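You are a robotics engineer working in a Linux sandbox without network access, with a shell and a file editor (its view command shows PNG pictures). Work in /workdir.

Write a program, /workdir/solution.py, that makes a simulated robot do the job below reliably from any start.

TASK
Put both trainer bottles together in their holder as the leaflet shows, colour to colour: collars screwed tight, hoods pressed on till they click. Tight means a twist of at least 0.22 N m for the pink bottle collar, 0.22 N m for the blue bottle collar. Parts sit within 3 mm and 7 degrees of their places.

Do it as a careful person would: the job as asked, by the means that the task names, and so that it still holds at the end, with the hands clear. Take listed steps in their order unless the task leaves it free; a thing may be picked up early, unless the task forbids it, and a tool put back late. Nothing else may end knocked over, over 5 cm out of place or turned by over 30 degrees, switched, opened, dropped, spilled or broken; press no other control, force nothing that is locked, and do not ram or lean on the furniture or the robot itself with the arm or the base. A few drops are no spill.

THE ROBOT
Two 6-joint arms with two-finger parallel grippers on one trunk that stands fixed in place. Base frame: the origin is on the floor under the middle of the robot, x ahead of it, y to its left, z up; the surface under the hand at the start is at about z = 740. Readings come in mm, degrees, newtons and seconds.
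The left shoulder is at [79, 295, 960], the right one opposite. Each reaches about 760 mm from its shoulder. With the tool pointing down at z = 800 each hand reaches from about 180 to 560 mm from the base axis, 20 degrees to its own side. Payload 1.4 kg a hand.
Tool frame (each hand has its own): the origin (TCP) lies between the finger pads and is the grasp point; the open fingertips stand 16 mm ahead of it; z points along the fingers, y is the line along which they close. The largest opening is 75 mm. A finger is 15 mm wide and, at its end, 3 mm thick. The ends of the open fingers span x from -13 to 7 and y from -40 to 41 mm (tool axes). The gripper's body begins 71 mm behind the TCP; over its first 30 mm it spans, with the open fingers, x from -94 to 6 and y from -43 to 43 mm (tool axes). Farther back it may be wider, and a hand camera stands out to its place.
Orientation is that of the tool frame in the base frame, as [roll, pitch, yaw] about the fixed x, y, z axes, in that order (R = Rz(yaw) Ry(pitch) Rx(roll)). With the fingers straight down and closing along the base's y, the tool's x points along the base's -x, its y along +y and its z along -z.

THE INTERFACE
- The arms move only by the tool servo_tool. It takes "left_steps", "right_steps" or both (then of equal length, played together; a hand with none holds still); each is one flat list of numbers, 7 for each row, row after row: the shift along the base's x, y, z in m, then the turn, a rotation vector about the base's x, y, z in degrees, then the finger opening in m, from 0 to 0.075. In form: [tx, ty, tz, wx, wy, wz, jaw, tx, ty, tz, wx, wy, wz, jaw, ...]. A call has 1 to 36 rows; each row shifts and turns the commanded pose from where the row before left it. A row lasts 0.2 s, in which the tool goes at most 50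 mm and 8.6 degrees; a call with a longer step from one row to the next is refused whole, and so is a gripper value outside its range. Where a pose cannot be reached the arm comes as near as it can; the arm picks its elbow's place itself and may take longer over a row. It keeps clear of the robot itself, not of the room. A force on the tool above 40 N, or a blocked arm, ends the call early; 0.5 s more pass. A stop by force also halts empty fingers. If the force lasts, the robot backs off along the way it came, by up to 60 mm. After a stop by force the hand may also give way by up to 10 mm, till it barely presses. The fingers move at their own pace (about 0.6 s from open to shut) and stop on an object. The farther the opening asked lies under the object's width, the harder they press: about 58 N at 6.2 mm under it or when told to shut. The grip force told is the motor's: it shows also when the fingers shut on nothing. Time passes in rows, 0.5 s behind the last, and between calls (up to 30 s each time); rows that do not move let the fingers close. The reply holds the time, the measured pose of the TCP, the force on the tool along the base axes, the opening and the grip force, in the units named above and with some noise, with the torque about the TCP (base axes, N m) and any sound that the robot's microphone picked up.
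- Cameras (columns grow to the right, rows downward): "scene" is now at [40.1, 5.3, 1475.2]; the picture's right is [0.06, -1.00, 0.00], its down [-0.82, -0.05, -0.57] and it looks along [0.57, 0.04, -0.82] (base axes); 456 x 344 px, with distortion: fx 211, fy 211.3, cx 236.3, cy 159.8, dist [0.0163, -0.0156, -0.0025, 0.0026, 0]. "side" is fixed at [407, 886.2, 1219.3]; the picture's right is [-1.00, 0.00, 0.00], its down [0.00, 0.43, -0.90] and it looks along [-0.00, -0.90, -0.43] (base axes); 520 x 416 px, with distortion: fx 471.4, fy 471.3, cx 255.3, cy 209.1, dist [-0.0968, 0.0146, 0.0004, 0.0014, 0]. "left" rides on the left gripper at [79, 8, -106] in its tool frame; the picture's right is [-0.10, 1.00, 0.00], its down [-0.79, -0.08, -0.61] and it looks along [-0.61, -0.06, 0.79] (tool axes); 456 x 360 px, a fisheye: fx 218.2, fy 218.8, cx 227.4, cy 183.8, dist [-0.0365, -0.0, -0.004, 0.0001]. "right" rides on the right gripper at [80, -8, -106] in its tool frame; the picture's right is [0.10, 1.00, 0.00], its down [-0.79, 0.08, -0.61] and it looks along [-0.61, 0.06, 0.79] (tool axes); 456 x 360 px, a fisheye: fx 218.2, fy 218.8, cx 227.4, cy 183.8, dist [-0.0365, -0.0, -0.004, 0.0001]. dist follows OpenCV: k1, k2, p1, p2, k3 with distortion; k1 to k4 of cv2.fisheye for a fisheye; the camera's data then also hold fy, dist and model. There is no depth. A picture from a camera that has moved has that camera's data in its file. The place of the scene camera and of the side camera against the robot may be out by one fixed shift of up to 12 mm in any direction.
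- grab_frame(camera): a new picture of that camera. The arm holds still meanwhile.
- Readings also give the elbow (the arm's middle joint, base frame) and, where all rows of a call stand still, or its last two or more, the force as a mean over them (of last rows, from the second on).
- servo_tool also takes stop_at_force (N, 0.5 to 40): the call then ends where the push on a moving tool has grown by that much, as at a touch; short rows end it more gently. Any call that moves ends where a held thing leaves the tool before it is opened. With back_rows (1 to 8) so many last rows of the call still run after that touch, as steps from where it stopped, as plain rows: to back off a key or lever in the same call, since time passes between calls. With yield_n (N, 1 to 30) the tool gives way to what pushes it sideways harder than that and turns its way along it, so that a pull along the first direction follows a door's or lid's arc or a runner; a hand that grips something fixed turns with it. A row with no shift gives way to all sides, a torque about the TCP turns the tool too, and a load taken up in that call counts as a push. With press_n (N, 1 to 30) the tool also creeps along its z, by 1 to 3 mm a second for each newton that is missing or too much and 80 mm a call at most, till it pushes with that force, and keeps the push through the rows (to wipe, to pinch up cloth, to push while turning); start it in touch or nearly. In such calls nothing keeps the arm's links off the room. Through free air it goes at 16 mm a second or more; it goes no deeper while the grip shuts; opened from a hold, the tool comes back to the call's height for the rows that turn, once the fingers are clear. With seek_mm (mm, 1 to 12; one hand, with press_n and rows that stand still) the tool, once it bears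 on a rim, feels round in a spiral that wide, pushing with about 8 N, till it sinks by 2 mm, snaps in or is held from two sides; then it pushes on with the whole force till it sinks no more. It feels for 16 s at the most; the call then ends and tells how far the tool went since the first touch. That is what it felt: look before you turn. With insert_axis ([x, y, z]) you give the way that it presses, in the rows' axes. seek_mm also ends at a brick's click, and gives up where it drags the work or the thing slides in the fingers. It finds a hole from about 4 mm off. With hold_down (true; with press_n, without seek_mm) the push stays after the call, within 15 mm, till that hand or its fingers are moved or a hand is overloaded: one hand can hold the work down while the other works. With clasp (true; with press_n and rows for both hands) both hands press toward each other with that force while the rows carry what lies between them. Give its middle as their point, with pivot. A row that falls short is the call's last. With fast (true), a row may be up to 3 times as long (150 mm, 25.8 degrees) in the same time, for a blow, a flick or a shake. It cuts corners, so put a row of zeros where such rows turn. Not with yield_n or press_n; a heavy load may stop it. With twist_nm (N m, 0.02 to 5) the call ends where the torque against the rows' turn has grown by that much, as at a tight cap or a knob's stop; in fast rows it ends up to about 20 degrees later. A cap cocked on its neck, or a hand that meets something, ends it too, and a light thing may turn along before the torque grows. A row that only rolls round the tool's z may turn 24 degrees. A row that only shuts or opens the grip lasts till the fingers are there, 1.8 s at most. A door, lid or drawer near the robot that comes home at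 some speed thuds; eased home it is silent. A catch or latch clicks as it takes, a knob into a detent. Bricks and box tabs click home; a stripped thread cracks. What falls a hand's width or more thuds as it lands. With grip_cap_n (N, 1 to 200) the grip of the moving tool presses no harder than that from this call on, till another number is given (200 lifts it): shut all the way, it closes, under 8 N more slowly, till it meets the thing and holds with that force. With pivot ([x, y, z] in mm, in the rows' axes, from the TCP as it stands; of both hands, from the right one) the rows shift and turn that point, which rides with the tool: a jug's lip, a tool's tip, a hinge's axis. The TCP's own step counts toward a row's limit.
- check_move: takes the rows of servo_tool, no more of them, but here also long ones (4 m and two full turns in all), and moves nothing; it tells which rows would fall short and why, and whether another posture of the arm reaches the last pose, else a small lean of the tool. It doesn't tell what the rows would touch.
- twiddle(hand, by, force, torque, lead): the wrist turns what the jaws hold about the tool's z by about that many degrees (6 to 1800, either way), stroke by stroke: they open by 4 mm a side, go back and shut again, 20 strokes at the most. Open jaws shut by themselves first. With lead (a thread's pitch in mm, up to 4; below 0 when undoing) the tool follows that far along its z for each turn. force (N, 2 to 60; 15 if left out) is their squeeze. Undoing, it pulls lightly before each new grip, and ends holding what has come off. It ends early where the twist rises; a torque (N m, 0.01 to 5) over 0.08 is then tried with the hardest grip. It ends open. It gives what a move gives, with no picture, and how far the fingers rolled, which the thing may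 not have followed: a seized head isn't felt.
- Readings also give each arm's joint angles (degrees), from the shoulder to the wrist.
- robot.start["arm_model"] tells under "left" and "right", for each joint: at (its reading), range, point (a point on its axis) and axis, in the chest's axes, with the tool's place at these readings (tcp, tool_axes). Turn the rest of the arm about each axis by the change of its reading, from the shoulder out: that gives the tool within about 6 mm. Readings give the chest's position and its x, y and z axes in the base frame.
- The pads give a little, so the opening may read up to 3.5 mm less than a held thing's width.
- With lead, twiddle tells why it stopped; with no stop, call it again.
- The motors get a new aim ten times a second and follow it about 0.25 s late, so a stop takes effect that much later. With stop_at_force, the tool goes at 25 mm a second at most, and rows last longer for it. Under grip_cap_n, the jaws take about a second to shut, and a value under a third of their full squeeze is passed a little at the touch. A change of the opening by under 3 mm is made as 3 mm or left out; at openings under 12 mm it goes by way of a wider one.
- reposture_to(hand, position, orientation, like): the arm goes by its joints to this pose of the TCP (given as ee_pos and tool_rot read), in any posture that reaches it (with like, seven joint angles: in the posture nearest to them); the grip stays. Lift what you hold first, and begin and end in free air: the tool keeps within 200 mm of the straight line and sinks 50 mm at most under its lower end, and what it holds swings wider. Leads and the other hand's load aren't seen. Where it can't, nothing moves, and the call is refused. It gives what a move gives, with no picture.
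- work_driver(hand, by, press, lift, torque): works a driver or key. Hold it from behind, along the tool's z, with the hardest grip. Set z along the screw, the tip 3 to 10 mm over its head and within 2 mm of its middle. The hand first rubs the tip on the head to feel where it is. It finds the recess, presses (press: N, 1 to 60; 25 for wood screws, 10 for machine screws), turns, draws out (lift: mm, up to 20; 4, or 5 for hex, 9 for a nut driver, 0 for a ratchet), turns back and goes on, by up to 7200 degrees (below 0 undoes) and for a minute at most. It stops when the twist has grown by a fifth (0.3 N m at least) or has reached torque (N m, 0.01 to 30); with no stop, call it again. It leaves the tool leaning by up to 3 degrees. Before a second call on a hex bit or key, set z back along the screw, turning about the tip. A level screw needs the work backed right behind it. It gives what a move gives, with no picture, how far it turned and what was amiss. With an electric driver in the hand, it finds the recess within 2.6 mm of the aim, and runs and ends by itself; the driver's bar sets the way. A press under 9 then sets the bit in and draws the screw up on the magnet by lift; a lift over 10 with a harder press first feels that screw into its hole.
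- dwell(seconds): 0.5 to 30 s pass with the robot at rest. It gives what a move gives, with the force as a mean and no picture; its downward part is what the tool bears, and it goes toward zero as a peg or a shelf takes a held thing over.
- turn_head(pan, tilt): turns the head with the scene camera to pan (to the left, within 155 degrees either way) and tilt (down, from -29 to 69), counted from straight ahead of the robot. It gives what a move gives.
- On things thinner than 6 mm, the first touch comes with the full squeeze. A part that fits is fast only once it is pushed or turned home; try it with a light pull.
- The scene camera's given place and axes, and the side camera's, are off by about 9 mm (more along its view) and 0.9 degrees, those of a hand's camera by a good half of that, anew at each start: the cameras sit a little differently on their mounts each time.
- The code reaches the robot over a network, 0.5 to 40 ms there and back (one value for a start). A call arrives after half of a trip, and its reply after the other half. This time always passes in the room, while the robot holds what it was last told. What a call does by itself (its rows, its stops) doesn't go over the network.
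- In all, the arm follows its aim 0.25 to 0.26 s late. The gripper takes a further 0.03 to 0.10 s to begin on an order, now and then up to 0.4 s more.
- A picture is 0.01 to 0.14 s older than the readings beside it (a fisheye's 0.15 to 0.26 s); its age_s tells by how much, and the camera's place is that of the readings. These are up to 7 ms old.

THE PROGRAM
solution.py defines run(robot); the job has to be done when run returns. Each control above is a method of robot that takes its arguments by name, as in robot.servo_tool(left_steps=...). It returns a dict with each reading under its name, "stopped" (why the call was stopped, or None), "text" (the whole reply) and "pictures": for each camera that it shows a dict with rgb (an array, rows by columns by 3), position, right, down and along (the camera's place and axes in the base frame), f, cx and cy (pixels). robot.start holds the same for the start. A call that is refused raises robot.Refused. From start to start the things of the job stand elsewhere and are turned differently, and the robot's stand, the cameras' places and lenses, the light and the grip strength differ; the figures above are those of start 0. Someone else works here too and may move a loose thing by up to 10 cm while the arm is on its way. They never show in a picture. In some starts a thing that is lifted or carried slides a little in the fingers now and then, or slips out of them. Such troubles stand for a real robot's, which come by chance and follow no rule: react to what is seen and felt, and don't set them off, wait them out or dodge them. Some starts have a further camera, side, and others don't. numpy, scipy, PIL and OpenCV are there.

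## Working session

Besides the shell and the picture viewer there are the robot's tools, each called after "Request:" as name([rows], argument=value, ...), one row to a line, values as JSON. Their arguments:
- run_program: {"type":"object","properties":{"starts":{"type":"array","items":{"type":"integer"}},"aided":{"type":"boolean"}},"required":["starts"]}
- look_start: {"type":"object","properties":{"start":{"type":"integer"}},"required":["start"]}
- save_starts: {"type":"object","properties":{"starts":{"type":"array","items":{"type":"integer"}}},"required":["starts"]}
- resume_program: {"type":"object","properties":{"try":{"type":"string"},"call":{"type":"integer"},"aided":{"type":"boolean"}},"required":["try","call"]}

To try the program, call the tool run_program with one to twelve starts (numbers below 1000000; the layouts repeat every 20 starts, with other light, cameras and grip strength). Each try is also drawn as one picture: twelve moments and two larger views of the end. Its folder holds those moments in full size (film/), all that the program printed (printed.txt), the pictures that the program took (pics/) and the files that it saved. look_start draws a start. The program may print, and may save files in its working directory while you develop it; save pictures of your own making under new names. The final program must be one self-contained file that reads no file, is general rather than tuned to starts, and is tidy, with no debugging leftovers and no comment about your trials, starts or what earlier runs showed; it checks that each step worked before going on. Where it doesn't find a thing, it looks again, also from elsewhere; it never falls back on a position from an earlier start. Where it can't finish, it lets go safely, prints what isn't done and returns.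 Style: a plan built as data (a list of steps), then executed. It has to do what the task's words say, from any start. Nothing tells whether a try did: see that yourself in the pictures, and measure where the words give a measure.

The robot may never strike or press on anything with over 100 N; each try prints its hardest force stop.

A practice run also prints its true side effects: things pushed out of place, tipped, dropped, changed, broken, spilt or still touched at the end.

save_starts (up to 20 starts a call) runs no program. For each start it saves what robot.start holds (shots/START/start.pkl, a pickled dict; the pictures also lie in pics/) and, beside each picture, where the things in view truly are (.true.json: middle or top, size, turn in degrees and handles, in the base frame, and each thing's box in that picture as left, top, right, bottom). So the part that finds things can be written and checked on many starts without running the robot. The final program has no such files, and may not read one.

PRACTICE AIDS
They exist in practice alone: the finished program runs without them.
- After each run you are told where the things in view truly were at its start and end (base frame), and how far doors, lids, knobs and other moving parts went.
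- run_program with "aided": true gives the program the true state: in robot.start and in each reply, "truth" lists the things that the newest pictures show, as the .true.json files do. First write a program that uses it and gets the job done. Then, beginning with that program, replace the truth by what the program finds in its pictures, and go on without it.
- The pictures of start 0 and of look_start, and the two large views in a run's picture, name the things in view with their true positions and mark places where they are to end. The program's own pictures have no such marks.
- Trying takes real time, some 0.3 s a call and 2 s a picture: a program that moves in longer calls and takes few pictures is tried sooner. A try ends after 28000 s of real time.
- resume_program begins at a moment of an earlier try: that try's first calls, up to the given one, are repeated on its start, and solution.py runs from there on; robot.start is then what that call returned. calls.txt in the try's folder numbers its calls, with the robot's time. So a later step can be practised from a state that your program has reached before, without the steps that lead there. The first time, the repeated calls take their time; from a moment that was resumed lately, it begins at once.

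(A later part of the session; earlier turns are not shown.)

```bash
cd /workdir; grep -h -A3 "twisted" runs/015_start7[3468]/out.txt runs/015_start79/out.txt runs/015_start80/out.txt | grep "twisted" | awk '{$1=$1};1' | cut -c1-170 | awk 'NR%1==0' | tail -60; grep -n "wring\|turn\|T " runs/012_start44/out.txt | head -60 | cut -c1-250
```

```text
twisted 150 n233 z 872.1 lag [-3.2 -0.4 -2.3] [-0.6 1.2 -0.5] F [-0.8, -1.2, 10.1] T [-0.02, 0.06, 0.01] w 50.6 g 35.2
twisted 150 n242 z 869.4 lag [-1.4 -0.3 -1.9] [-0.3 1. -0.6] F [-1.0, -1.3, 12.7] T [-0.06, 0.17, 0.04] w 50.9 g 35.3
twisted 150 n251 z 869.2 lag [-2.3 -0.8 -1.9] [-0.4 0.9 -0.4] F [-1.8, -0.5, 9.9] T [0.0, 0.12, 0.06] w 50.9 g 32.7
twisted 150 n260 z 866.9 lag [-1.6 -0.1 -1.1] [-0.4 1. -0.6] F [-2.7, 1.0, 9.9] T [0.0, 0.11, 0.05] w 50.2 g 34.1
twisted 150 n269 z 866.3 lag [-2.6 0.6 -1. ] [-0.1 0.8 -0.5] F [0.1, -1.6, 7.2] T [-0.11, 0.15, 0.07] w 50.1 g 35.5
twisted 150 n278 z 866.0 lag [-2.1 0. -0.9] [-0.3 1.2 -0.1] F [0.3, -2.1, 8.8] T [0.12, 0.14, -0.02] w 50.6 g 35.1
twisted 150 n290 z 866.5 lag [-0.9 0.1 0.2] [-0.4 0.5 -0.6] F [0.3, -1.5, 4.7] T [-0.05, 0.1, 0.02] w 50.9 g 35.3
twisted 150 n198 z 874.0 lag [-1.6 -0.1 -2.9] [-0.8 1. -0.7] F [2.0, -3.5, 6.5] T [-0.03, 0.12, 0.03] w 50.7 g 19.2
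twisted 150 n213 z 872.1 lag [-1.2 1.5 -3. ] [ 0.2 0.6 -0.7] F [0.7, -1.8, 7.6] T [-0.01, 0.15, 0.03] w 50.3 g 33.6
twisted 150 n222 z 871.8 lag [-0.8 1.1 -2.3] [ 0.3 0.6 -0.9] F [-0.7, 1.4, 5.3] T [-0.11, 0.02, 0.01] w 50.7 g 30.2
twisted 150 n231 z 868.3 lag [ 0. 2.2 -1.5] [ 0.3 1. -0.9] F [-1.5, 1.4, 6.6] T [-0.16, 0.07, 0.03] w 51.1 g 32.8
twisted 150 n239 z 867.4 lag [-0.2 1.4 -1.5] [ 0.2 0.7 -0.9] F [-0.7, -0.9, 9.5] T [-0.03, 0.12, 0.01] w 50.7 g 29.8
twisted 150 n247 z 865.8 lag [ 0. 1.7 -1. ] [ 0.4 0.7 -1.1] F [-1.9, 1.5, 6.0] T [-0.05, 0.15, 0.05] w 50.3 g 30.0
twisted 150 n256 z 865.4 lag [-0.7 1.7 -0.2] [ 0.3 1.2 -1.1] F [-0.1, -0.7, 8.1] T [-0.04, 0.07, 0.03] w 50.3 g 33.1
twisted 101 n268 z 865.3 lag [0.5 1. 1. ] [-0.1 0.2 -0.8] F [-2.0, 2.7, 4.3] T [-0.15, 0.0, 0.03] w 50.7 g 33.3
twisted 92 n322 z 865.0 lag [-0.6 0.7 0.4] [-0.1 0.3 -1. ] F [-0.2, 1.0, 7.1] T [-0.03, 0.19, 0.05] w 51.1 g 33.4
twisted 87 n383 z 867.7 lag [-1.9 -0.6 -1.4] [-0.5 1.1 -1. ] F [1.3, -2.4, 6.9] T [0.05, 0.11, 0.04] w 52.5 g 29.3
twisted 140 n210 z 873.6 lag [-1. 2.3 -2.8] [ 0.2 0.1 -1.1] F [1.6, -0.4, 6.2] T [-0.07, -0.02, 0.03] w 50.4 g 15.7
twisted 150 n224 z 870.2 lag [-1.1 2.3 -2.9] [ 0.2 -0.5 -0.9] F [-2.5, 0.9, 4.2] T [-0.02, -0.05, 0.01] w 50.9 g 31.2
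twisted 150 n233 z 868.6 lag [-0.1 2.2 -2.5] [ 0.2 -0.2 -1.2] F [-3.1, 0.9, 4.7] T [-0.04, -0.04, 0.02] w 50.9 g 31.1
twisted 150 n242 z 866.8 lag [-0.2 2.5 -2.4] [ 0. -0.4 -1.3] F [-2.7, 1.9, 4.8] T [-0.02, -0.03, 0.04] w 50.9 g 31.3
twisted 150 n253 z 865.7 lag [-0.4 2.5 -2.5] [ 0.2 -0.2 -1. ] F [-3.5, 1.6, 6.0] T [-0.03, -0.06, 0.07] w 50.4 g 30.5
twisted 150 n262 z 865.8 lag [ 0.5 2.8 -2.3] [ 0.2 -0.4 -1.1] F [-2.9, 1.4, 5.1] T [-0.05, -0.02, 0.06] w 50.4 g 30.3
twisted 150 n271 z 866.1 lag [ 0.3 2.5 -2. ] [-0.1 -0.2 -1.1] F [-3.5, 1.3, 3.7] T [-0.03, -0.04, 0.03] w 50.9 g 31.1
twisted 103 n283 z 864.7 lag [-1.2 1. -0.2] [-0.5 -0. -1.1] F [-2.7, 1.6, 3.1] T [0.06, -0.09, 0.07] w 50.9 g 32.0
twisted 83 n338 z 865.0 lag [-0.5 1.4 -0.1] [-0.2 0.1 -1.5] F [-3.0, 1.7, 2.2] T [0.04, -0.04, 0.03] w 50.2 g 31.0
twisted 104 n398 z 867.3 lag [-0. 2.5 -1.8] [ 0.3 0.1 -0.8] F [-0.1, 1.2, 0.8] T [-0.06, -0.05, -0.01] w 52.3 g 31.0
twisted 150 n253 z 870.0 lag [-3.5 3. -3.8] [-0.9 0.8 0.7] F [3.3, 3.0, 6.9] T [-0.04, 0.04, -0.01] w 51.3 g 17.1
twisted 150 n263 z 870.9 lag [-3.5 2.1 -3.2] [-0.9 0.4 0.5] F [-3.2, -0.8, 3.5] T [0.0, -0.07, 0.04] w 50.8 g 31.8
twisted 150 n274 z 871.4 lag [-3.8 3.9 -2.6] [-0.8 0.4 0.6] F [0.6, 0.1, 4.7] T [-0.07, 0.02, 0.05] w 50.2 g 31.0
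twisted 150 n283 z 868.5 lag [-3.3 3.4 -3.2] [-0.9 0.2 0.4] F [-3.8, -2.0, 5.9] T [-0.07, 0.01, 0.03] w 50.2 g 31.4
twisted 150 n294 z 866.5 lag [-2.9 3.1 -2.9] [-0.9 0.3 0. ] F [-3.1, -0.4, 8.0] T [-0.08, 0.04, 0.01] w 50.5 g 31.3
twisted 150 n303 z 864.2 lag [-3.3 3. -1.4] [-0.8 0.5 0.4] F [-3.4, -1.6, 4.1] T [-0.06, -0.05, 0.02] w 51.0 g 31.4
twisted 150 n312 z 865.3 lag [-3.4 2.4 -1.7] [-0.9 0.3 0.1] F [-3.2, -0.5, 7.1] T [0.0, -0.03, 0.06] w 51.0 g 31.7
twisted 150 n323 z 863.1 lag [-2.6 2.3 0.1] [-1.1 0.4 0.6] F [-2.4, -0.2, 4.8] T [0.0, -0.04, 0.03] w 51.0 g 32.1
twisted 67 n334 z 863.9 lag [-2.1 2.3 0.8] [-0.6 -0.5 0.1] F [-3.6, -1.0, 4.9] T [-0.03, 0.08, 0.1] w 51.0 g 31.4
twisted 150 n378 z 863.9 lag [-1.3 2.7 0.8] [-1. -0.1 0.4] F [-2.1, -1.1, 5.5] T [0.0, 0.03, 0.02] w 50.5 g 30.4
twisted 14 n389 z 862.8 lag [-1.6 0.8 1.8] [-0.2 -0.4 0.2] F [-0.4, 0.5, 4.4] T [-0.01, 0.07, 0.07] w 50.2 g 31.0
twisted 150 n204 z 873.6 lag [ 0.1 0. -3.2] [-0.6 0.5 -1. ] F [-1.6, -1.4, 3.0] T [-0.04, 0.01, 0.06] w 51.2 g 18.6
twisted 150 n213 z 871.5 lag [ 0.2 -0.4 -2.3] [-0.6 0.4 -0.7] F [1.9, 1.6, 5.1] T [-0.02, -0.02, 0.04] w 51.2 g 30.1
twisted 150 n222 z 872.1 lag [ 0.4 -0.2 -2.5] [-0.7 0.7 -1.2] F [2.0, 1.1, 8.0] T [-0.09, 0.03, 0.07] w 50.5 g 33.7
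twisted 150 n231 z 869.9 lag [-0.9 0.4 -2. ] [-0.8 1. -0.9] F [2.1, 0.9, 8.1] T [-0.08, 0.0, 0.05] w 50.2 g 33.3
twisted 150 n242 z 865.4 lag [ 0. -0.3 -1.3] [-0.7 0.9 -0.8] F [0.7, -1.6, 7.7] T [-0.09, 0.07, 0.04] w 50.5 g 32.5
twisted 150 n251 z 867.2 lag [ 0.1 0.4 -2.2] [-0.7 1. -1. ] F [0.6, -0.2, 9.4] T [-0.23, 0.08, 0.07] w 50.8 g 33.6
twisted 150 n260 z 866.0 lag [ 0.1 -1.5 -2.2] [-0.9 1. -1. ] F [0.6, -0.9, 8.1] T [-0.14, 0.05, 0.08] w 51.2 g 30.2
twisted 150 n269 z 866.9 lag [ 0.5 0.1 -1.7] [-0.3 1.3 -1.2] F [1.6, -1.4, 13.3] T [-0.27, 0.13, 0.1] w 50.5 g 33.3
twisted 21 n280 z 865.8 lag [ 2.6 -0.2 0.3] [-0.3 0.3 -1.3] F [2.3, 0.5, 9.3] T [-0.01, 0.02, 0.06] w 51.2 g 29.9
twisted 150 n206 z 873.5 lag [ 0.1 1.1 -3. ] [ 0. 0.9 -1. ] F [0.4, -0.1, 3.5] T [-0.04, 0.04, 0.06] w 51.0 g 16.9
twisted 150 n220 z 870.5 lag [ 0.9 1.6 -2.6] [ 0.1 0.6 -0.4] F [-2.7, 0.3, 3.4] T [-0.05, 0.06, 0.01] w 50.5 g 31.7
twisted 150 n230 z 870.3 lag [ 0.6 0.5 -2.5] [ 0. 0.5 -0.7] F [-3.4, 0.7, 4.4] T [-0.01, 0.02, 0.01] w 50.2 g 31.7
twisted 150 n239 z 868.4 lag [ 0.3 0.5 -2. ] [ 0. 0.6 -0.6] F [-4.0, 0.8, 1.9] T [0.01, -0.01, 0.03] w 50.8 g 34.7
twisted 150 n250 z 868.0 lag [ 0.7 1. -2.8] [ 0.1 0.3 -0.7] F [-2.9, 0.5, 3.9] T [0.03, 0.02, 0.0] w 51.0 g 34.8
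twisted 150 n259 z 867.9 lag [ 0.3 0.3 -3.2] [-0.2 0.5 -0.6] F [-3.4, 1.8, 2.6] T [-0.02, 0.03, 0.02] w 51.0 g 34.0
twisted 150 n269 z 866.8 lag [ 0.4 0.5 -2.8] [-0.1 0.2 -0.7] F [-3.3, 2.0, 2.9] T [-0.03, -0.03, 0.0] w 50.8 g 30.4
twisted 150 n278 z 867.0 lag [ 0.1 0.9 -2.7] [-0.2 0.6 -0.3] F [-2.9, 1.1, 3.3] T [0.0, 0.06, 0.09] w 50.2 g 30.9
twisted 150 n294 z 866.8 lag [ 1.2 0.7 -0.5] [-0. 0.4 -0.6] F [3.3, -0.9, 2.7] T [-0.05, 0.03, 0.04] w 51.0 g 32.2
twisted 14 n303 z 868.0 lag [ 1.2 0.6 -1.1] [ 0.2 0.1 -0.7] F [-2.6, 0.8, 2.2] T [0.05, 0.0, 0.02] w 50.8 g 34.2
twisted 150 n387 z 868.8 lag [ 1.5 -0.5 -2.1] [-0.3 0.6 -0.6] F [-3.5, 0.5, 0.0] T [0.02, -0.02, 0.01] w 50.5 g 34.2
twisted 13 n397 z 868.8 lag [ 0.7 -0.4 -1.1] [-0.3 0.3 -0.3] F [-3.4, 1.6, 1.3] T [0.01, -0.01, 0.01] w 50.8 g 31.2
twisted 19 n459 z 868.0 lag [ 1.4 1.2 -1.7] [-0.2 0.8 -0.1] F [-2.9, 1.3, -0.2] T [0.0, 0.0, 0.0] w 52.2 g 31.4
3:     T  we [235.   40.7 754. ] y2 t0 bo [236.  41. 804.] y120 t0 ri [236.  41. 812.] y35 t0 co [236.  41. 858.] y51 t0
7:   fingers left 0 30 n461 z 869.4 lag [ 1.3 -0.7  0.6] [ 0.2 -0.1 -0. ] F [-1.3, 0.2, 1.0] T [0.02, 0.0, 0.05] w 51.0 g 31.3
8:   fingers left 66.0 None n463 z 868.8 lag [ 0.7  0.3 -3. ] [ 0.3  0.2 -1.1] F [0.1, 0.9, -0.1] T [0.0, 0.0, 0.0] w 66.0 g 0.0
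9:     T  we [235.   40.7 754. ] y2 t0 bo [235.  40. 804.] y-28 t0 ri [235.  40. 812.] y-113 t0 co [235.  40. 858.] y-97 t0
11:     T  we [235.   40.7 754. ] y2 t0 bo [235.  40. 804.] y-28 t0 ri [235.  40. 812.] y-113 t0 co [235.  40. 858.] y-97 t0
15:   fingers left 0 25 n477 z 823.6 lag [1.6 0.1 1.8] [-0.3  0.2  0.1] F [1.8, 0.4, 0.2] T [-0.02, 0.02, 0.0] w 52.2 g 24.9
19:   fingers right 0 30 n484 z 866.7 lag [ 1.4  1.  -0.6] [-0.4  1.2 -0.6] F [-1.8, 0.2, 1.1] T [-0.11, -0.01, 0.11] w 50.9 g 30.7
20:wring right 140 54.99999999999999 0.1 -0.1
21:   T n484 z 866.7 lag [ 1.4  1.  -0.6] [-0.4  1.2 -0.6] F [-1.8, 0.2, 1.1] T [-0.11, -0.01, 0.11] w 50.9 g 30.7
22:   H n484 z 823.4 lag [1.8 0.  2.1] [-0.4  0.2  0.1] F [0.5, -0.8, 0.6] T [0.14, -0.02, -0.09] w 52.2 g 25.5
23:  step 0 turner 0.12 holder -0.05 heading 140.8 64.5
24:   T n485 z 867.1 lag [ 1.9 -0.5 -3. ] [-0.8  0.6 -0.3] F [2.0, 1.0, 2.5] T [-0.11, 0.08, 0.11] w 50.9 g 30.4
25:   H n485 z 823.5 lag [1.7 0.2 1.8] [-0.4  0.3  0.3] F [-2.3, -0.5, 0.8] T [0.04, -0.04, -0.07] w 52.1 g 28.6
26:     T  we [235.   40.7 754. ] y2 t0 bo [235.  40. 804.] y-28 t1 ri [234.  40. 813.] y-113 t1 co [234.  40. 858.] y-97 t1
27:  step 1 turner 0.30 holder -0.26 heading 139.5 64.3
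28:   T n487 z 867.0 lag [ 2.3 -0.2 -3. ] [-1.3  1.  -0.8] F [3.0, 1.2, 3.6] T [-0.15, 0.09, 0.28] w 50.8 g 29.6
29:   H n487 z 824.0 lag [2.2 0.2 1.5] [-0.2  0.7  0.5] F [-1.7, -1.2, 1.4] T [0.0, -0.07, -0.27] w 52.1 g 29.3
30:     T  we [235.   40.7 754. ] y2 t0 bo [234.  40. 805.] y-28 t2 ri [233.  40. 813.] y-113 t2 co [233.  39. 858.] y-98 t2
31:  step 2 turner 0.34 holder -0.25 heading 138.0 64.2
32:   T n489 z 867.0 lag [ 2.1 -0.1 -3. ] [-1.3  1.3 -1.1] F [2.7, 0.4, 3.7] T [-0.16, 0.1, 0.32] w 50.8 g 29.2
33:   H n489 z 824.0 lag [2.5 0.1 1.5] [-0.1  0.9  0.5] F [-2.9, -0.9, 0.9] T [0.01, -0.07, -0.28] w 52.1 g 29.2
34:     T  we [235.   40.7 754. ] y2 t0 bo [234.  40. 805.] y-28 t2 ri [233.  40. 813.] y-113 t2 co [233.  40. 858.] y-98 t2
35:  step 3 turner 0.32 holder -0.28 heading 135.8 64.1
36:   T n491 z 866.8 lag [ 1.9  0.2 -2.8] [-1.3  1.  -0.8] F [2.6, -0.1, 4.0] T [-0.19, 0.13, 0.3] w 50.3 g 27.1
37:   H n491 z 824.1 lag [2.6 0.1 1.4] [-0.1  1.   0.6] F [-1.7, 0.4, 0.6] T [0.04, -0.09, -0.3] w 52.1 g 28.8
38:     T  we [235.   40.7 754. ] y2 t0 bo [234.  40. 805.] y-28 t2 ri [233.  40. 813.] y-113 t2 co [232.  40. 858.] y-98 t2
39:  step 4 turner 0.47 holder -0.42 heading 134.5 64.1
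40:   T n493 z 866.8 lag [ 2.3 -0.1 -2.8] [-1.5  1.4 -1.3] F [2.7, -0.7, 2.6] T [-0.06, 0.11, 0.46] w 50.2 g 27.0
41:   H n493 z 824.1 lag [2.6 0.1 1.4] [-0.1  1.   0.6] F [-1.7, 0.4, -0.4] T [-0.01, -0.03, -0.44] w 52.1 g 29.3
42:     T  we [235.   40.7 754. ] y2 t0 bo [234.  40. 805.] y-28 t2 ri [233.  40. 813.] y-113 t2 co [232.  40. 858.] y-98 t2
43:  step 5 turner 0.63 holder -0.53 heading 133.3 64.1
44:   T n495 z 866.8 lag [ 2.7 -0.4 -2.8] [-1.5  1.6 -1.9] F [3.8, -0.3, 3.6] T [-0.1, 0.1, 0.61] w 50.2 g 26.8
45:   H n495 z 824.0 lag [2.9 0.  1.5] [-0.   1.2  0.7] F [-1.1, -0.1, -0.4] T [0.0, -0.02, -0.54] w 52.1 g 29.3
46:     T  we [235.   40.7 754. ] y2 t0 bo [234.  40. 805.] y-28 t2 ri [233.  40. 813.] y-113 t2 co [232.  40. 858.] y-98 t2
47:  step 6 turner 0.80 holder -0.75 heading 131.6 63.9
48:   T n497 z 866.6 lag [ 2.2 -0.3 -2.7] [-1.6  1.8 -2. ] F [3.3, -1.4, 4.9] T [-0.12, 0.03, 0.78] w 50.2 g 26.5
49:   H n497 z 824.1 lag [3.  0.1 1.4] [0.1 1.3 0.8] F [-1.1, 0.4, -0.5] T [-0.02, -0.01, -0.76] w 52.1 g 29.2
50:     T  we [235.   40.7 754. ] y2 t0 bo [234.  40. 805.] y-29 t2 ri [233.  40. 813.] y-114 t2 co [232.  40. 858.] y-98 t2
51:  step 7 turner 0.79 holder -0.82 heading 130.0 63.9
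52:   T n499 z 866.6 lag [ 2.6 -0.6 -2.7] [-1.9  1.9 -2.2] F [3.0, -0.6, 3.3] T [-0.15, 0.06, 0.77] w 50.3 g 27.2
53:   H n499 z 824.1 lag [3.  0.1 1.4] [0.1 1.3 0.8] F [-1.1, 0.8, 0.9] T [0.01, -0.01, -0.83] w 52.1 g 29.0
54:     T  we [235.   40.7 754. ] y2 t0 bo [234.  40. 805.] y-29 t2 ri [233.  40. 813.] y-114 t2 co [232.  40. 858.] y-98 t2
55:  step 8 turner 0.78 holder -0.73 heading 128.3 63.9
56:   T n501 z 866.5 lag [ 2.6 -0.6 -2.7] [-2.1  2.1 -2.4] F [3.6, -1.1, 2.0] T [-0.19, 0.06, 0.76] w 50.6 g 28.9
57:   H n501 z 824.0 lag [3.1 0.2 1.4] [0.1 1.4 0.8] F [-1.2, 1.4, 1.4] T [0.04, -0.02, -0.75] w 52.1 g 28.5
58:     T  we [235.   40.7 754. ] y2 t0 bo [233.  40. 805.] y-29 t2 ri [233.  40. 813.] y-114 t2 co [232.  40. 858.] y-98 t2
59:  step 9 turner 0.86 holder -0.77 heading 126.6 63.8
60:   T n503 z 866.7 lag [ 2.4 -0.4 -2.7] [-1.7  1.9 -2.5] F [2.5, -0.9, 1.8] T [-0.14, 0.01, 0.85] w 50.8 g 29.3
61:   H n503 z 824.1 lag [3.1 0.2 1.4] [0.1 1.4 0.9] F [-0.7, 0.5, 0.4] T [0.01, -0.04, -0.78] w 52.1 g 28.4
62:     T  we [235.   40.7 754. ] y2 t0 bo [233.  40. 805.] y-29 t2 ri [233.  40. 813.] y-114 t2 co [232.  40. 858.] y-98 t2
63:  step 10 turner 0.84 holder -0.78 heading 124.5 63.9
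64:   T n505 z 866.8 lag [ 2.5  0.4 -2.9] [-1.6  2.2 -2.2] F [3.2, 0.2, 2.3] T [-0.18, 0.03, 0.82] w 51.0 g 30.4
65:   H n505 z 824.3 lag [3.4 0.3 1.2] [0.4 1.7 0.8] F [1.6, 1.3, 0.8] T [0.13, -0.1, -0.77] w 52.1 g 26.4
66:     T  we [235.   40.7 754. ] y2 t0 bo [233.  40. 805.] y-29 t2 ri [232.  40. 813.] y-114 t2 co [231.  40. 858.] y-98 t2
67:  step 11 turner 0.83 holder -0.81 heading 122.9 63.9
68:   T n507 z 866.6 lag [ 3.  -0.2 -2.7] [-1.6  2.  -2.4] F [3.4, -0.8, 3.2] T [-0.23, -0.04, 0.81] w 51.1 g 31.3
69:   H n507 z 824.3 lag [3.4 0.3 1.2] [0.4 1.7 0.8] F [0.6, 1.5, -0.1] T [0.04, -0.03, -0.81] w 52.2 g 26.3
70:     T  we [235.   40.7 754. ] y2 t0 bo [233.  40. 805.] y-29 t2 ri [232.  40. 813.] y-114 t2 co [231.  40. 858.] y-98 t2
71:   fingers right 66.1 None n509 z 865.0 lag [ 3.2  1.9 -1. ] [-0.4  0.9 -1. ] F [0.7, 0.1, 0.4] T [0.01, 0.03, 0.05] w 66.1 g 0.0
72:     T  we [235.   40.7 754. ] y2 t0 bo [234.  40. 805.] y-28 t1 ri [233.  40. 813.] y-113 t1 co [233.  39. 859.] y-98 t1
```

```bash
cd /workdir && ls && wc -l src/* dev/*.py && cat build.py ed.py
```

```text
build.py
caltest.py
dev
e1.py
e2.py
e3.py
e4.py
e5.py
e6.py
ed.py
errfit.py
errfit2.py
fingfit.py
fitk.py
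kin.py
lk.py
pics
runs
sfm.py
shapefit.py
shapefit2.py
shots
show.py
solution.py
src
start0
t_K.py
t_all.sh
t_ar.py
t_ar2.py
t_arm.py
t_body.py
t_calls.py
t_chk.py
t_chk2.py
t_chk3.py
t_col.py
t_col2.py
t_drift.py
t_find.py
t_hd.py
t_hold.py
t_hold2.py
t_hold3.py
t_ins.py
t_k.py
t_lag.py
t_lag2.py
t_leaf.py
t_mock.py
t_moved.py
t_ov.py
t_plan.py
t_play.py
t_res.py
t_scr.py
t_sd.py
t_seat.py
t_stiff.py
t_stiff2.py
t_sv.py
t_sv2.py
t_two.py
t_wb.py
t_wr.py
t_z.py
t_z2.py
t_zoom.py
tl.py
up.py
v
   189 src/a_geometry.py
   242 src/b_arm.py
   301 src/c_shapes.py
   264 src/d_world.py
   363 src/e_planner.py
   196 src/f_rig.py
   416 src/g_skills.py
   106 dev/base.py
   105 dev/calib.py
    24 dev/cam.py
    76 dev/hooks.py
  1971 dev/sol.py
    37 dev/tools.py
   137 dev/track.py
    53 dev/x1.py
     6 dev/x2.py
    17 dev/x3.py
    28 dev/x4.py
    53 dev/x5.py
    21 dev/x6.py
  4605 total
import glob,sys
src=''.join(open(f).read() for f in sorted(glob.glob('/workdir/src/[a-z]_*.py'))).rstrip()+'\n'
open('/workdir/dev/sol.py','w').write(src)
if len(sys.argv)>1 and sys.argv[1]=='final': open('/workdir/solution.py','w').write(src)
elif len(sys.argv)>1: open('/workdir/solution.py','w').write(src+'\n\n'+''.join(open(f).read() for f in sys.argv[1:]))
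def sub(f,*pairs):
    s=open(f).read()
    for a,b in pairs:
        assert s.count(a)==1,(f,a,s.count(a))
        s=s.replace(a,b)
    open(f,'w').write(s)
def span(f,a,b,new):
    s=open(f).read(); i=s.index(a); j=s.index(b,i) if b else len(s)
    open(f,'w').write(s[:i]+new+s[j:])
```

```bash
cd /workdir && cat src/a_geometry.py src/b_arm.py
```

```text
"""Puts two trainer bottles together in their holder.

The hand cameras find the parts by their outlines, and the same measurements calibrate the arms.
Each step of PLAN is planned round the things on the table, steered by sight and checked.
Lengths are in mm and angles in radians, unless a name or a docstring says degrees.
"""
import itertools
from contextlib import suppress
from dataclasses import dataclass

import cv2
import numpy as np
from scipy.spatial.distance import cdist
from scipy.spatial.transform import Rotation

cv2.setNumThreads(1)

# ---------------------------------------------------------------- geometry and kinematics

UP = np.array([0., 0., 1.])
TABLE = 740.
SIDE = {"left": 1, "right": -1}
OTHER = {"left": "right", "right": "left"}
JOINT_LOW = np.radians([-148, -88, 25, -88, -88, -118])
JOINT_HIGH = np.radians([148, 118, 175, 88, 88, 118])
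WRIST_TO_TCP = np.array([44, 0, 166.3])
UPPER_ARM, FOREARM, WRIST = 264., np.array([-60., 0., 245.]), 74.
OPEN = 75.


def rx(a):
    c, s = np.cos(a), np.sin(a)
    return np.array([[1, 0, 0], [0, c, -s], [0, s, c]])


def ry(a):
    c, s = np.cos(a), np.sin(a)
    return np.array([[c, 0, s], [0, 1, 0], [-s, 0, c]])


def rz(a):
    c, s = np.cos(a), np.sin(a)
    return np.array([[c, -s, 0], [s, c, 0], [0, 0, 1]])


def expm(v):
    return cv2.Rodrigues(np.asarray(v, float))[0]


def logm(R):
    return Rotation.from_matrix(R).as_rotvec()


def skew(v):
    return np.array([[0, -v[2], v[1]], [v[2], 0, -v[0]], [-v[1], v[0], 0]])


def norm(v):
    return np.linalg.norm(v, axis=-1)


def unit(v):
    return v / (norm(v)[..., None] + 1e-12)


def wrap(a, period=2 * np.pi):
    return (a + period / 2) % period - period / 2


def azimuth(v):
    return np.arctan2(v[1], v[0])


def turns(axes, points):
    """Twists (columns, about the origin) of turns about the axes through the points."""
    return np.r_[axes.T, np.cross(points, axes).T]


def shifts(axes):
    return np.r_[0 * axes.T, axes.T]


def about(point):
    """Takes a twist about the origin to the turn and the shift of a point."""
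    A = np.eye(6)
    A[3:, :3] = -skew(point)
    return A


@dataclass
class Pose:
    R: np.ndarray
    p: np.ndarray

    def __matmul__(self, other):
        return Pose(self.R @ other.R, self.p + self.R @ other.p)

    def inverse(self):
        return Pose(self.R.T, -self.R.T @ self.p)

    def apply(self, X):
        return X @ self.R.T + self.p

    def local(self, X):
        return (X - self.p) @ self.R

    def moved(self, shift):
        return Pose(self.R, self.p + shift)

    def turned(self, R, centre):
        return Pose(R @ self.R, centre + R @ (self.p - centre))

    def nudged(self, step):
        return Pose(expm(step[:3]) @ self.R, self.p + step[3:])

    def gap(self, goal):
        """The step that nudges this pose to the goal."""
        return np.r_[logm(goal.R @ self.R.T), goal.p - self.p]

    def apart(self, other):
        """How far two poses differ, a turn counting as the way of a point 80 mm out."""
        return norm(self.gap(other) * np.repeat([80, 1], 3))

    @property
    def yaw(self):
        return azimuth(self.R[:, 0])

    @property
    def lean(self):
        """Degrees between the z axis and the vertical."""
        return np.degrees(np.arccos(np.clip(self.R[2, 2], -1, 1)))


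def pointing(yaw, tilt):
    """Tool axes with the fingers tilted from straight down toward a heading, both in degrees."""
    return rz(np.radians(yaw)) @ ry(np.radians(180 - tilt))


def shoulder(hand):
    return np.array([60., 300. * SIDE[hand], 960.])


def forward(hand, q):
    """The tool's pose, and a point and the direction of each joint's axis."""
    R = rz(q[0])
    points, axes = [shoulder(hand), shoulder(hand) + 20 * R[:, 0]], [UP] + [R[:, 1]] * 3
    for angle, link in zip(q[1:4], (UPPER_ARM * UP, FOREARM, WRIST * UP)):
        R = R @ ry(angle)
        points.append(points[-1] + R @ link)
    R1 = R @ rx(q[4]) @ rz(q[5])
    return (Pose(R1, points[-1] + R1 @ WRIST_TO_TCP), np.array(points + points[-1:]),
            np.array(axes + [R[:, 0], R1[:, 2]]))


def inverse(hand, pose):
    """Joint angles for a tool pose, or None where it is out of reach."""
    w = pose.p - pose.R @ WRIST_TO_TCP - shoulder(hand)
    heading = azimuth(w)
    L = rz(-heading) @ pose.R
    pitch = np.arctan2(L[0, 2], L[2, 2]) % (2 * np.pi)
    swing = -np.arcsin(np.clip(L[1, 2], -1, 1))
    M = rx(-swing) @ ry(-pitch) @ L
    out = np.hypot(w[0], w[1]) - 20 - WRIST * np.sin(pitch)
    up = w[2] - WRIST * np.cos(pitch)
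    fore = norm(FOREARM)
    c = (out ** 2 + up ** 2 - UPPER_ARM ** 2 - fore ** 2) / (2 * UPPER_ARM * fore)
    if abs(c) > 1:
        return None
    bend = np.arccos(c)
    lift = np.arctan2(out, up) - np.arctan2(fore * np.sin(bend), UPPER_ARM + fore * c)
    elbow = bend + np.arctan2(-FOREARM[0], FOREARM[2])
    return np.array([heading, lift, elbow, pitch - lift - elbow, swing, np.arctan2(M[1, 0], M[0, 0])])


def joint_room(q):
    """Degrees left to the nearest joint limit."""
    return -99. if q is None else np.degrees(min((q - JOINT_LOW).min(), (JOINT_HIGH - q).min()))


def read_pose(reading, hand):
    R = Rotation.from_euler("xyz", reading[hand + "_tool_rot"], degrees=True).as_matrix()
    return Pose(R, np.array(reading[hand + "_ee_pos"], float))


def read_joints(reading, hand):
    s, a = SIDE[hand], reading[hand + "_joint angles"]
    return np.radians([-s * a[0], a[1], a[3], a[4], -s * (a[5] - 90), -s * a[6]])


# ---------------------------------------------------------------- the arms and their cameras

FINGER_FRONT, FINGER_TIP = 7.1, 15.5
FINGER_THICKNESS = ([-72, -62, -50, -35, -20, -12, -4, 5, 15], [28, 27.5, 23.35, 17.18, 10.86, 7.49, 5.86, 4.3, 2.5])
FINGER_BACK = ([-72, -45, -35, -25, -15, -5, 5, 15], [-80, -48.12, -40.49, -33.64, -27.12, -20.77, -13.78, -4.33])
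LINK_WEIGHTS = np.array([14.4, 9.6, 4.6, 3.9, 6.9])


class Lens:
    """A fisheye lens."""

    def __init__(self, picture):
        self.f = np.array([picture["f"], picture["fy"]])
        self.centre = np.array([picture["cx"], picture["cy"]])
        self.k = np.array(picture["dist"], float)
        self.size = picture["rgb"].shape[:2]
        v, u = np.indices(self.size)
        self.lit = ((np.hypot(u - self.centre[0], v - self.centre[1]) < self.f[0])
                    & (u > 3) & (v > 3) & (u < self.size[1] - 4) & (v < self.size[0] - 4))

    def stretch(self, angle):
        a, k = np.minimum(angle * angle, 2.2), self.k
        return 1 + a * (k[0] + a * (k[1] + a * (k[2] + a * k[3])))

    def project(self, X):
        r = np.hypot(X[..., 0], X[..., 1]) + 1e-9
        angle = np.arctan2(r, X[..., 2])
        return X[..., :2] * (angle * self.stretch(angle) / r)[..., None] * self.f + self.centre

    def rays(self, pixels):
        m = (pixels - self.centre) / self.f
        angle = r = norm(m)[..., None] + 1e-12
        for _ in range(8):
            angle = r / self.stretch(angle)
        return np.concatenate([m * np.sin(angle) / r, np.cos(angle)], -1)


def sample(image, pixels, how=cv2.INTER_LINEAR):
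    pixels = pixels.astype(np.float32)
    return cv2.remap(image, pixels[..., 0], pixels[..., 1], how, borderMode=cv2.BORDER_REPLICATE)


def peaks(score, strength):
    """For each row the column of the best score, and the fraction of a column to the strength's crest."""
    k = score[:, 1:-1].argmax(1) + 1
    a, b, c = (strength[np.arange(len(k)), k + d] for d in (-1, 0, 1))
    return k, np.clip(.5 * (a - c) / np.minimum(a - 2 * b + c, -1e-3), -1, 1)


class Arm:
    """Tells where the tool and its camera truly are at given joint readings.

    The errors x are: joint offsets, sag under gravity, shift and tilt of the arm's foot,
    turn and shift of the camera on its mount, and a small rest that changes with the posture.
    """
    OFFSET, SAG, FOOT, TILT, MOUNT, REST = (slice(0, 6), slice(6, 10), slice(10, 13), slice(13, 15),
                                            slice(15, 21), slice(21, 27))
    SIZE = 27
    MEAN = np.r_[np.zeros(6), np.radians([.05, .05, .42, .42]), np.zeros(17)]
    SPREAD = np.r_[np.radians([1.5, 1.5, 1.5, 3, 3, 3, .04, .08, .15, .3]), 10, 7, 6,
                   np.radians([.7, .7, .45, .45, .45]), 6, 6, 6, np.radians([.12] * 3), .6, .6, .6]

    def __init__(self, hand, start):
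        picture = start["pictures"][hand]
        u, _, v = np.linalg.svd(np.array([picture["right"], picture["down"], picture["along"]], float).T)
        self.hand, self.lens, self.x = hand, Lens(picture), self.MEAN.copy()
        self.nominal_mount = read_pose(start, hand).inverse() @ Pose(u @ v, np.array(picture["position"], float))
        self.q, self.jaw = read_joints(start, hand), start[hand + "_gripper_width"]
        self.white_balance = np.ones(3, np.float32)

    def fit_white_balance(self, shots):
        pixels = np.concatenate([shot.rgb[::3, ::3].reshape(-1, 3) for shot in shots])
        pixels = pixels[pixels.max(1) < 250]
        white = pixels[pixels.min(1) >= np.percentile(pixels.min(1), 92)].mean(0)
        self.white_balance = (white.mean() / white).astype(np.float32)

    def gravity(self, q):
        """Torques (N m) of the arm's weight on the four joints that sag."""
        tool, points, axes = forward(self.hand, q)
        centres = np.r_[(points[1:4] + points[2:5]) / 2, [points[4], points[4] + 80 * tool.R[:, 2]]]
        arms = np.array([LINK_WEIGHTS[j - 1:] @ (centres[j - 1:] - points[j]) for j in range(1, 5)]) / 1000
        return arms[:, 0] * axes[1:5, 1] - arms[:, 1] * axes[1:5, 0]

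    def bend(self, q):
        return self.x[self.OFFSET] + np.r_[0, self.x[self.SAG] * self.gravity(q), 0]

    def foot(self):
        level = Pose(np.eye(3), self.x[self.FOOT])
        return level.turned(expm(np.r_[self.x[self.TILT], 0]), shoulder(self.hand))

    def tool(self, q=None):
        q = self.q if q is None else q
        return (self.foot() @ forward(self.hand, q + self.bend(q))[0]).nudged(self.x[self.REST])

    def mount(self):
        return self.nominal_mount.nudged(self.x[self.MOUNT])

    def camera(self, q=None):
        return self.tool(q) @ self.mount()

    def joints_for(self, pose):
        """The joint readings at which the tool truly has this pose, or None."""
        true = inverse(self.hand, self.foot().inverse() @ pose.nudged(-self.x[self.REST]))
        return None if true is None else true - self.bend(true - self.x[self.OFFSET])

    def twists(self, q=None):
        """How the tool and the camera move with each of the errors."""
        q = self.q if q is None else q
        tool, points, axes = forward(self.hand, q + self.bend(q))
        J = np.zeros((6, self.SIZE))
        J[:, self.OFFSET] = turns(axes, points + self.x[self.FOOT])
        J[:, self.SAG] = J[:, 1:5] * self.gravity(q)
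        J[:, self.FOOT] = shifts(np.eye(3))
        J[:, self.TILT] = turns(np.eye(3)[:2], shoulder(self.hand))
        tool = self.tool(q)
        J[:, self.REST] = np.c_[turns(np.eye(3), tool.p), shifts(np.eye(3))]
        K = J.copy()
        K[:, self.MOUNT] = np.c_[turns(tool.R.T, tool.apply(self.mount().p)), shifts(tool.R.T)]
        return J, K

    def finger_edges(self, jaw, mount):
        """Pixels on the fingers' outline in the hand's own camera, and their outward normals."""
        zo, zi = np.linspace(13, -48, 40), np.linspace(13, -40, 24)
        pixels, normals = [], []
        for side in (1, -1):
            outer = np.c_[FINGER_FRONT + 0 * zo, side * (jaw / 2 + np.interp(zo, *FINGER_THICKNESS)), zo]
            inner = np.c_[np.interp(zi, *FINGER_BACK), side * jaw / 2 + 0 * zi, zi]
            tip = np.array([[FINGER_FRONT, side * (jaw / 2 + 1.25), FINGER_TIP]] * 4)
            outer, inner, tip = (self.lens.project(mount.local(X)) for X in (outer, inner, tip))
            for line, outward in ((outer, side), (inner, -side)):
                n = np.gradient(line, axis=0)[:, ::-1] * [1, -1]
                pixels.append(line)
                normals.append(n * np.sign(n[:, :1]) * outward)
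            pixels.append(tip)
            normals.append(tip - (outer[3] + inner[2]) / 2)
        return np.concatenate(pixels), unit(np.concatenate(normals))

    def fit_mount(self, shots):
        """Places the camera on the hand by the outline of the dark fingers; returns the fit's information."""
        prior = np.diag(self.SPREAD[self.MOUNT] ** -2.)
        greys = [shot.rgb.mean(2, dtype=np.float32) for shot in shots]
        for reach in (26, 22, 18, 12, 8, 5, 3, 2, 2, 2):
            H, b, mount = prior.copy(), -prior @ self.x[self.MOUNT], self.mount()
            for grey, shot in zip(greys, shots):
                U, n = self.finger_edges(shot.jaw, mount)
                t = np.arange(-reach - 3, reach + 3.01, .5)
                I = sample(grey, U[:, None] + n[:, None] * t[:, None], cv2.INTER_CUBIC)
                rise = I[:, 7:-5] - I[:, 5:-7]
                score = rise * (I[:, 2:-10] < np.median(grey[270:290, 200:250]) + 45)
                k, fraction = peaks(score, rise)
                off = t[6:-6][k] + .5 * fraction
                w = np.clip((score[np.arange(len(k)), k] - 8) / 30, 0, 1) / (1 + (4 * off / reach) ** 2)
                J = np.array([((self.finger_edges(shot.jaw, mount.nudged(e * 1e-4))[0] - U) * n).sum(1) / 1e-4
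                              for e in np.eye(6)])
                H += 4 * (J * w) @ J.T / len(shots)
                b += 4 * J @ (w * off) / len(shots)
            self.x[self.MOUNT] += np.linalg.solve(H, b)
        return H

    def gripper_mask(self, jaw, grow):
        """The pixels of the hand's own camera that its gripper covers."""
        mask, z = np.zeros(self.lens.size, np.uint8), np.linspace(16, -72, 23)
        y = np.linspace(-70, 70, 15)
        palm = self.lens.project(self.mount().local(np.c_[FINGER_FRONT + 0 * y, y, -58 + 0 * y]))
        polygons = [np.r_[palm, [[palm[-1, 0], len(mask)], [palm[0, 0], len(mask)]]]]
        for side in (1, -1):
            outer = np.c_[FINGER_FRONT + 0 * z, side * (jaw / 2 + np.interp(z, *FINGER_THICKNESS)), z]
            for x in (np.interp(z, *FINGER_BACK), FINGER_FRONT + 0 * z):
                inner = np.c_[x, side * jaw / 2 + 0 * z, z]
                polygons.append(self.lens.project(self.mount().local(np.r_[outer, inner[::-1]])))
        for polygon in polygons:
            cv2.fillPoly(mask, [np.round(polygon).astype(np.int32)], 1)
        return cv2.dilate(mask, np.ones((2 * grow + 1,) * 2, np.uint8)) > 0


@dataclass
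class Shot:
    """A picture of a hand's camera, with the arm's joints and the opening of its fingers."""
    arm: Arm
    rgb: np.ndarray
    q: np.ndarray
    jaw: float


def matched_rays(shots):
    """Features that two shots share: the shots' numbers and the rays in their cameras."""
    rays, codes, pairs = [], [], []
    for shot in shots:
        free = shot.arm.lens.lit & ~shot.arm.gripper_mask(shot.jaw, 6)
        grey = cv2.cvtColor(shot.rgb, cv2.COLOR_RGB2GRAY)
        keys, code = cv2.SIFT_create(contrastThreshold=.015).detectAndCompute(grey, free.astype(np.uint8))
        small = np.array([key.size < 10 for key in keys])
        rays.append(shot.arm.lens.rays(np.array([key.pt for key in keys])[small] - .25))
        codes.append(np.sqrt(code[small] / code[small].sum(1, keepdims=True)))
    for i, j in itertools.combinations(range(len(shots)), 2):
        alike = codes[i] @ codes[j].T
        best, two = alike.argmax(1), 1 - np.partition(alike, -2, axis=1)[:, -2:]
        sure = (alike.argmax(0)[best] == np.arange(len(best))) & (two[:, 1] < .6 * two[:, 0])
        if sure.sum() > 12:
            pairs.append((np.full(sure.sum(), i), np.full(sure.sum(), j), rays[i][sure], rays[j][best[sure]]))
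    return [np.concatenate(column) for column in zip(*pairs)]


def calibrate(arms, shots):
    """Fits the arms' errors so that the rays of shared features meet; returns their covariance."""
    n, size = len(shots), len(arms) * Arm.SIZE
    prior = np.diag(np.r_[np.tile(Arm.SPREAD, len(arms)), np.tile(Arm.SPREAD[Arm.REST], n)] ** -2.)
    for k, arm in enumerate(arms):
        own = slice(k * Arm.SIZE + Arm.MOUNT.start, k * Arm.SIZE + Arm.MOUNT.stop)
        prior[own, own] = arm.fit_mount([shot for shot in shots if shot.arm is arm])
        arm.fit_white_balance([shot for shot in shots if shot.arm is arm])
    I, J, rays_i, rays_j = matched_rays(shots)
    change, rows = np.zeros(size + 6 * n), np.arange(len(I))
    for scale in (15, 10, 8, 5, 4, 3, 2, 2, 1.5, 1, 1, .7, .7, .6, .6, .6):
        G, cameras = np.zeros((n, 6, len(change))), []
        for i, shot in enumerate(shots):
            k, rest = arms.index(shot.arm) * Arm.SIZE, slice(size + 6 * i, size + 6 * i + 6)
            cameras.append((shot.arm.tool(shot.q).nudged(change[rest])) @ shot.arm.mount())
            moves = about(cameras[-1].p) @ shot.arm.twists(shot.q)[1]
            G[i, :, k:k + Arm.REST.start], G[i, :, rest] = moves[:, :Arm.REST.start], moves[:, Arm.REST]
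        R, C = np.array([c.R for c in cameras]), np.array([c.p for c in cameras])
        a, b, t = np.einsum("nij,nj->ni", R[I], rays_i), np.einsum("nij,nj->ni", R[J], rays_j), C[I] - C[J]
        ta, tb, tt = ((t * v).sum(1, keepdims=True) for v in (a, b, t))
        span = np.sqrt(2 * tt - ta ** 2 - tb ** 2) + 1e-6
        miss = (t * np.cross(a, b)).sum(1, keepdims=True) / span
        f = miss / span
        along = np.cross(a, b) - f * (2 * t - ta * a - tb * b)
        M = np.zeros((len(I), n, 6))
        M[rows, I] = np.c_[np.cross(a, np.cross(b, t)) + f * ta * np.cross(a, t), along] / span
        M[rows, J] = np.c_[np.cross(b, np.cross(t, a)) + f * tb * np.cross(b, t), -along] / span
        focal, G = arms[0].lens.f[0], G.reshape(6 * n, -1)
        M, miss = focal * M.reshape(len(I), -1), focal * miss[:, 0]
        w = ((tt > 25 ** 2) & (span ** 2 > .1 * tt))[:, 0] / (1 + (miss / scale) ** 2) ** (1 + .5 * (scale < 2))
        w /= (2 * scale) ** 2
        H = G.T @ ((M.T * w) @ M) @ G + prior
        step = -np.linalg.solve(H, G.T @ (M.T @ (w * miss)) + prior @ change)
        change += step
        for k, arm in enumerate(arms):
            arm.x += step[k * Arm.SIZE:(k + 1) * Arm.SIZE]
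    return np.linalg.inv(H)[:size, :size]
```

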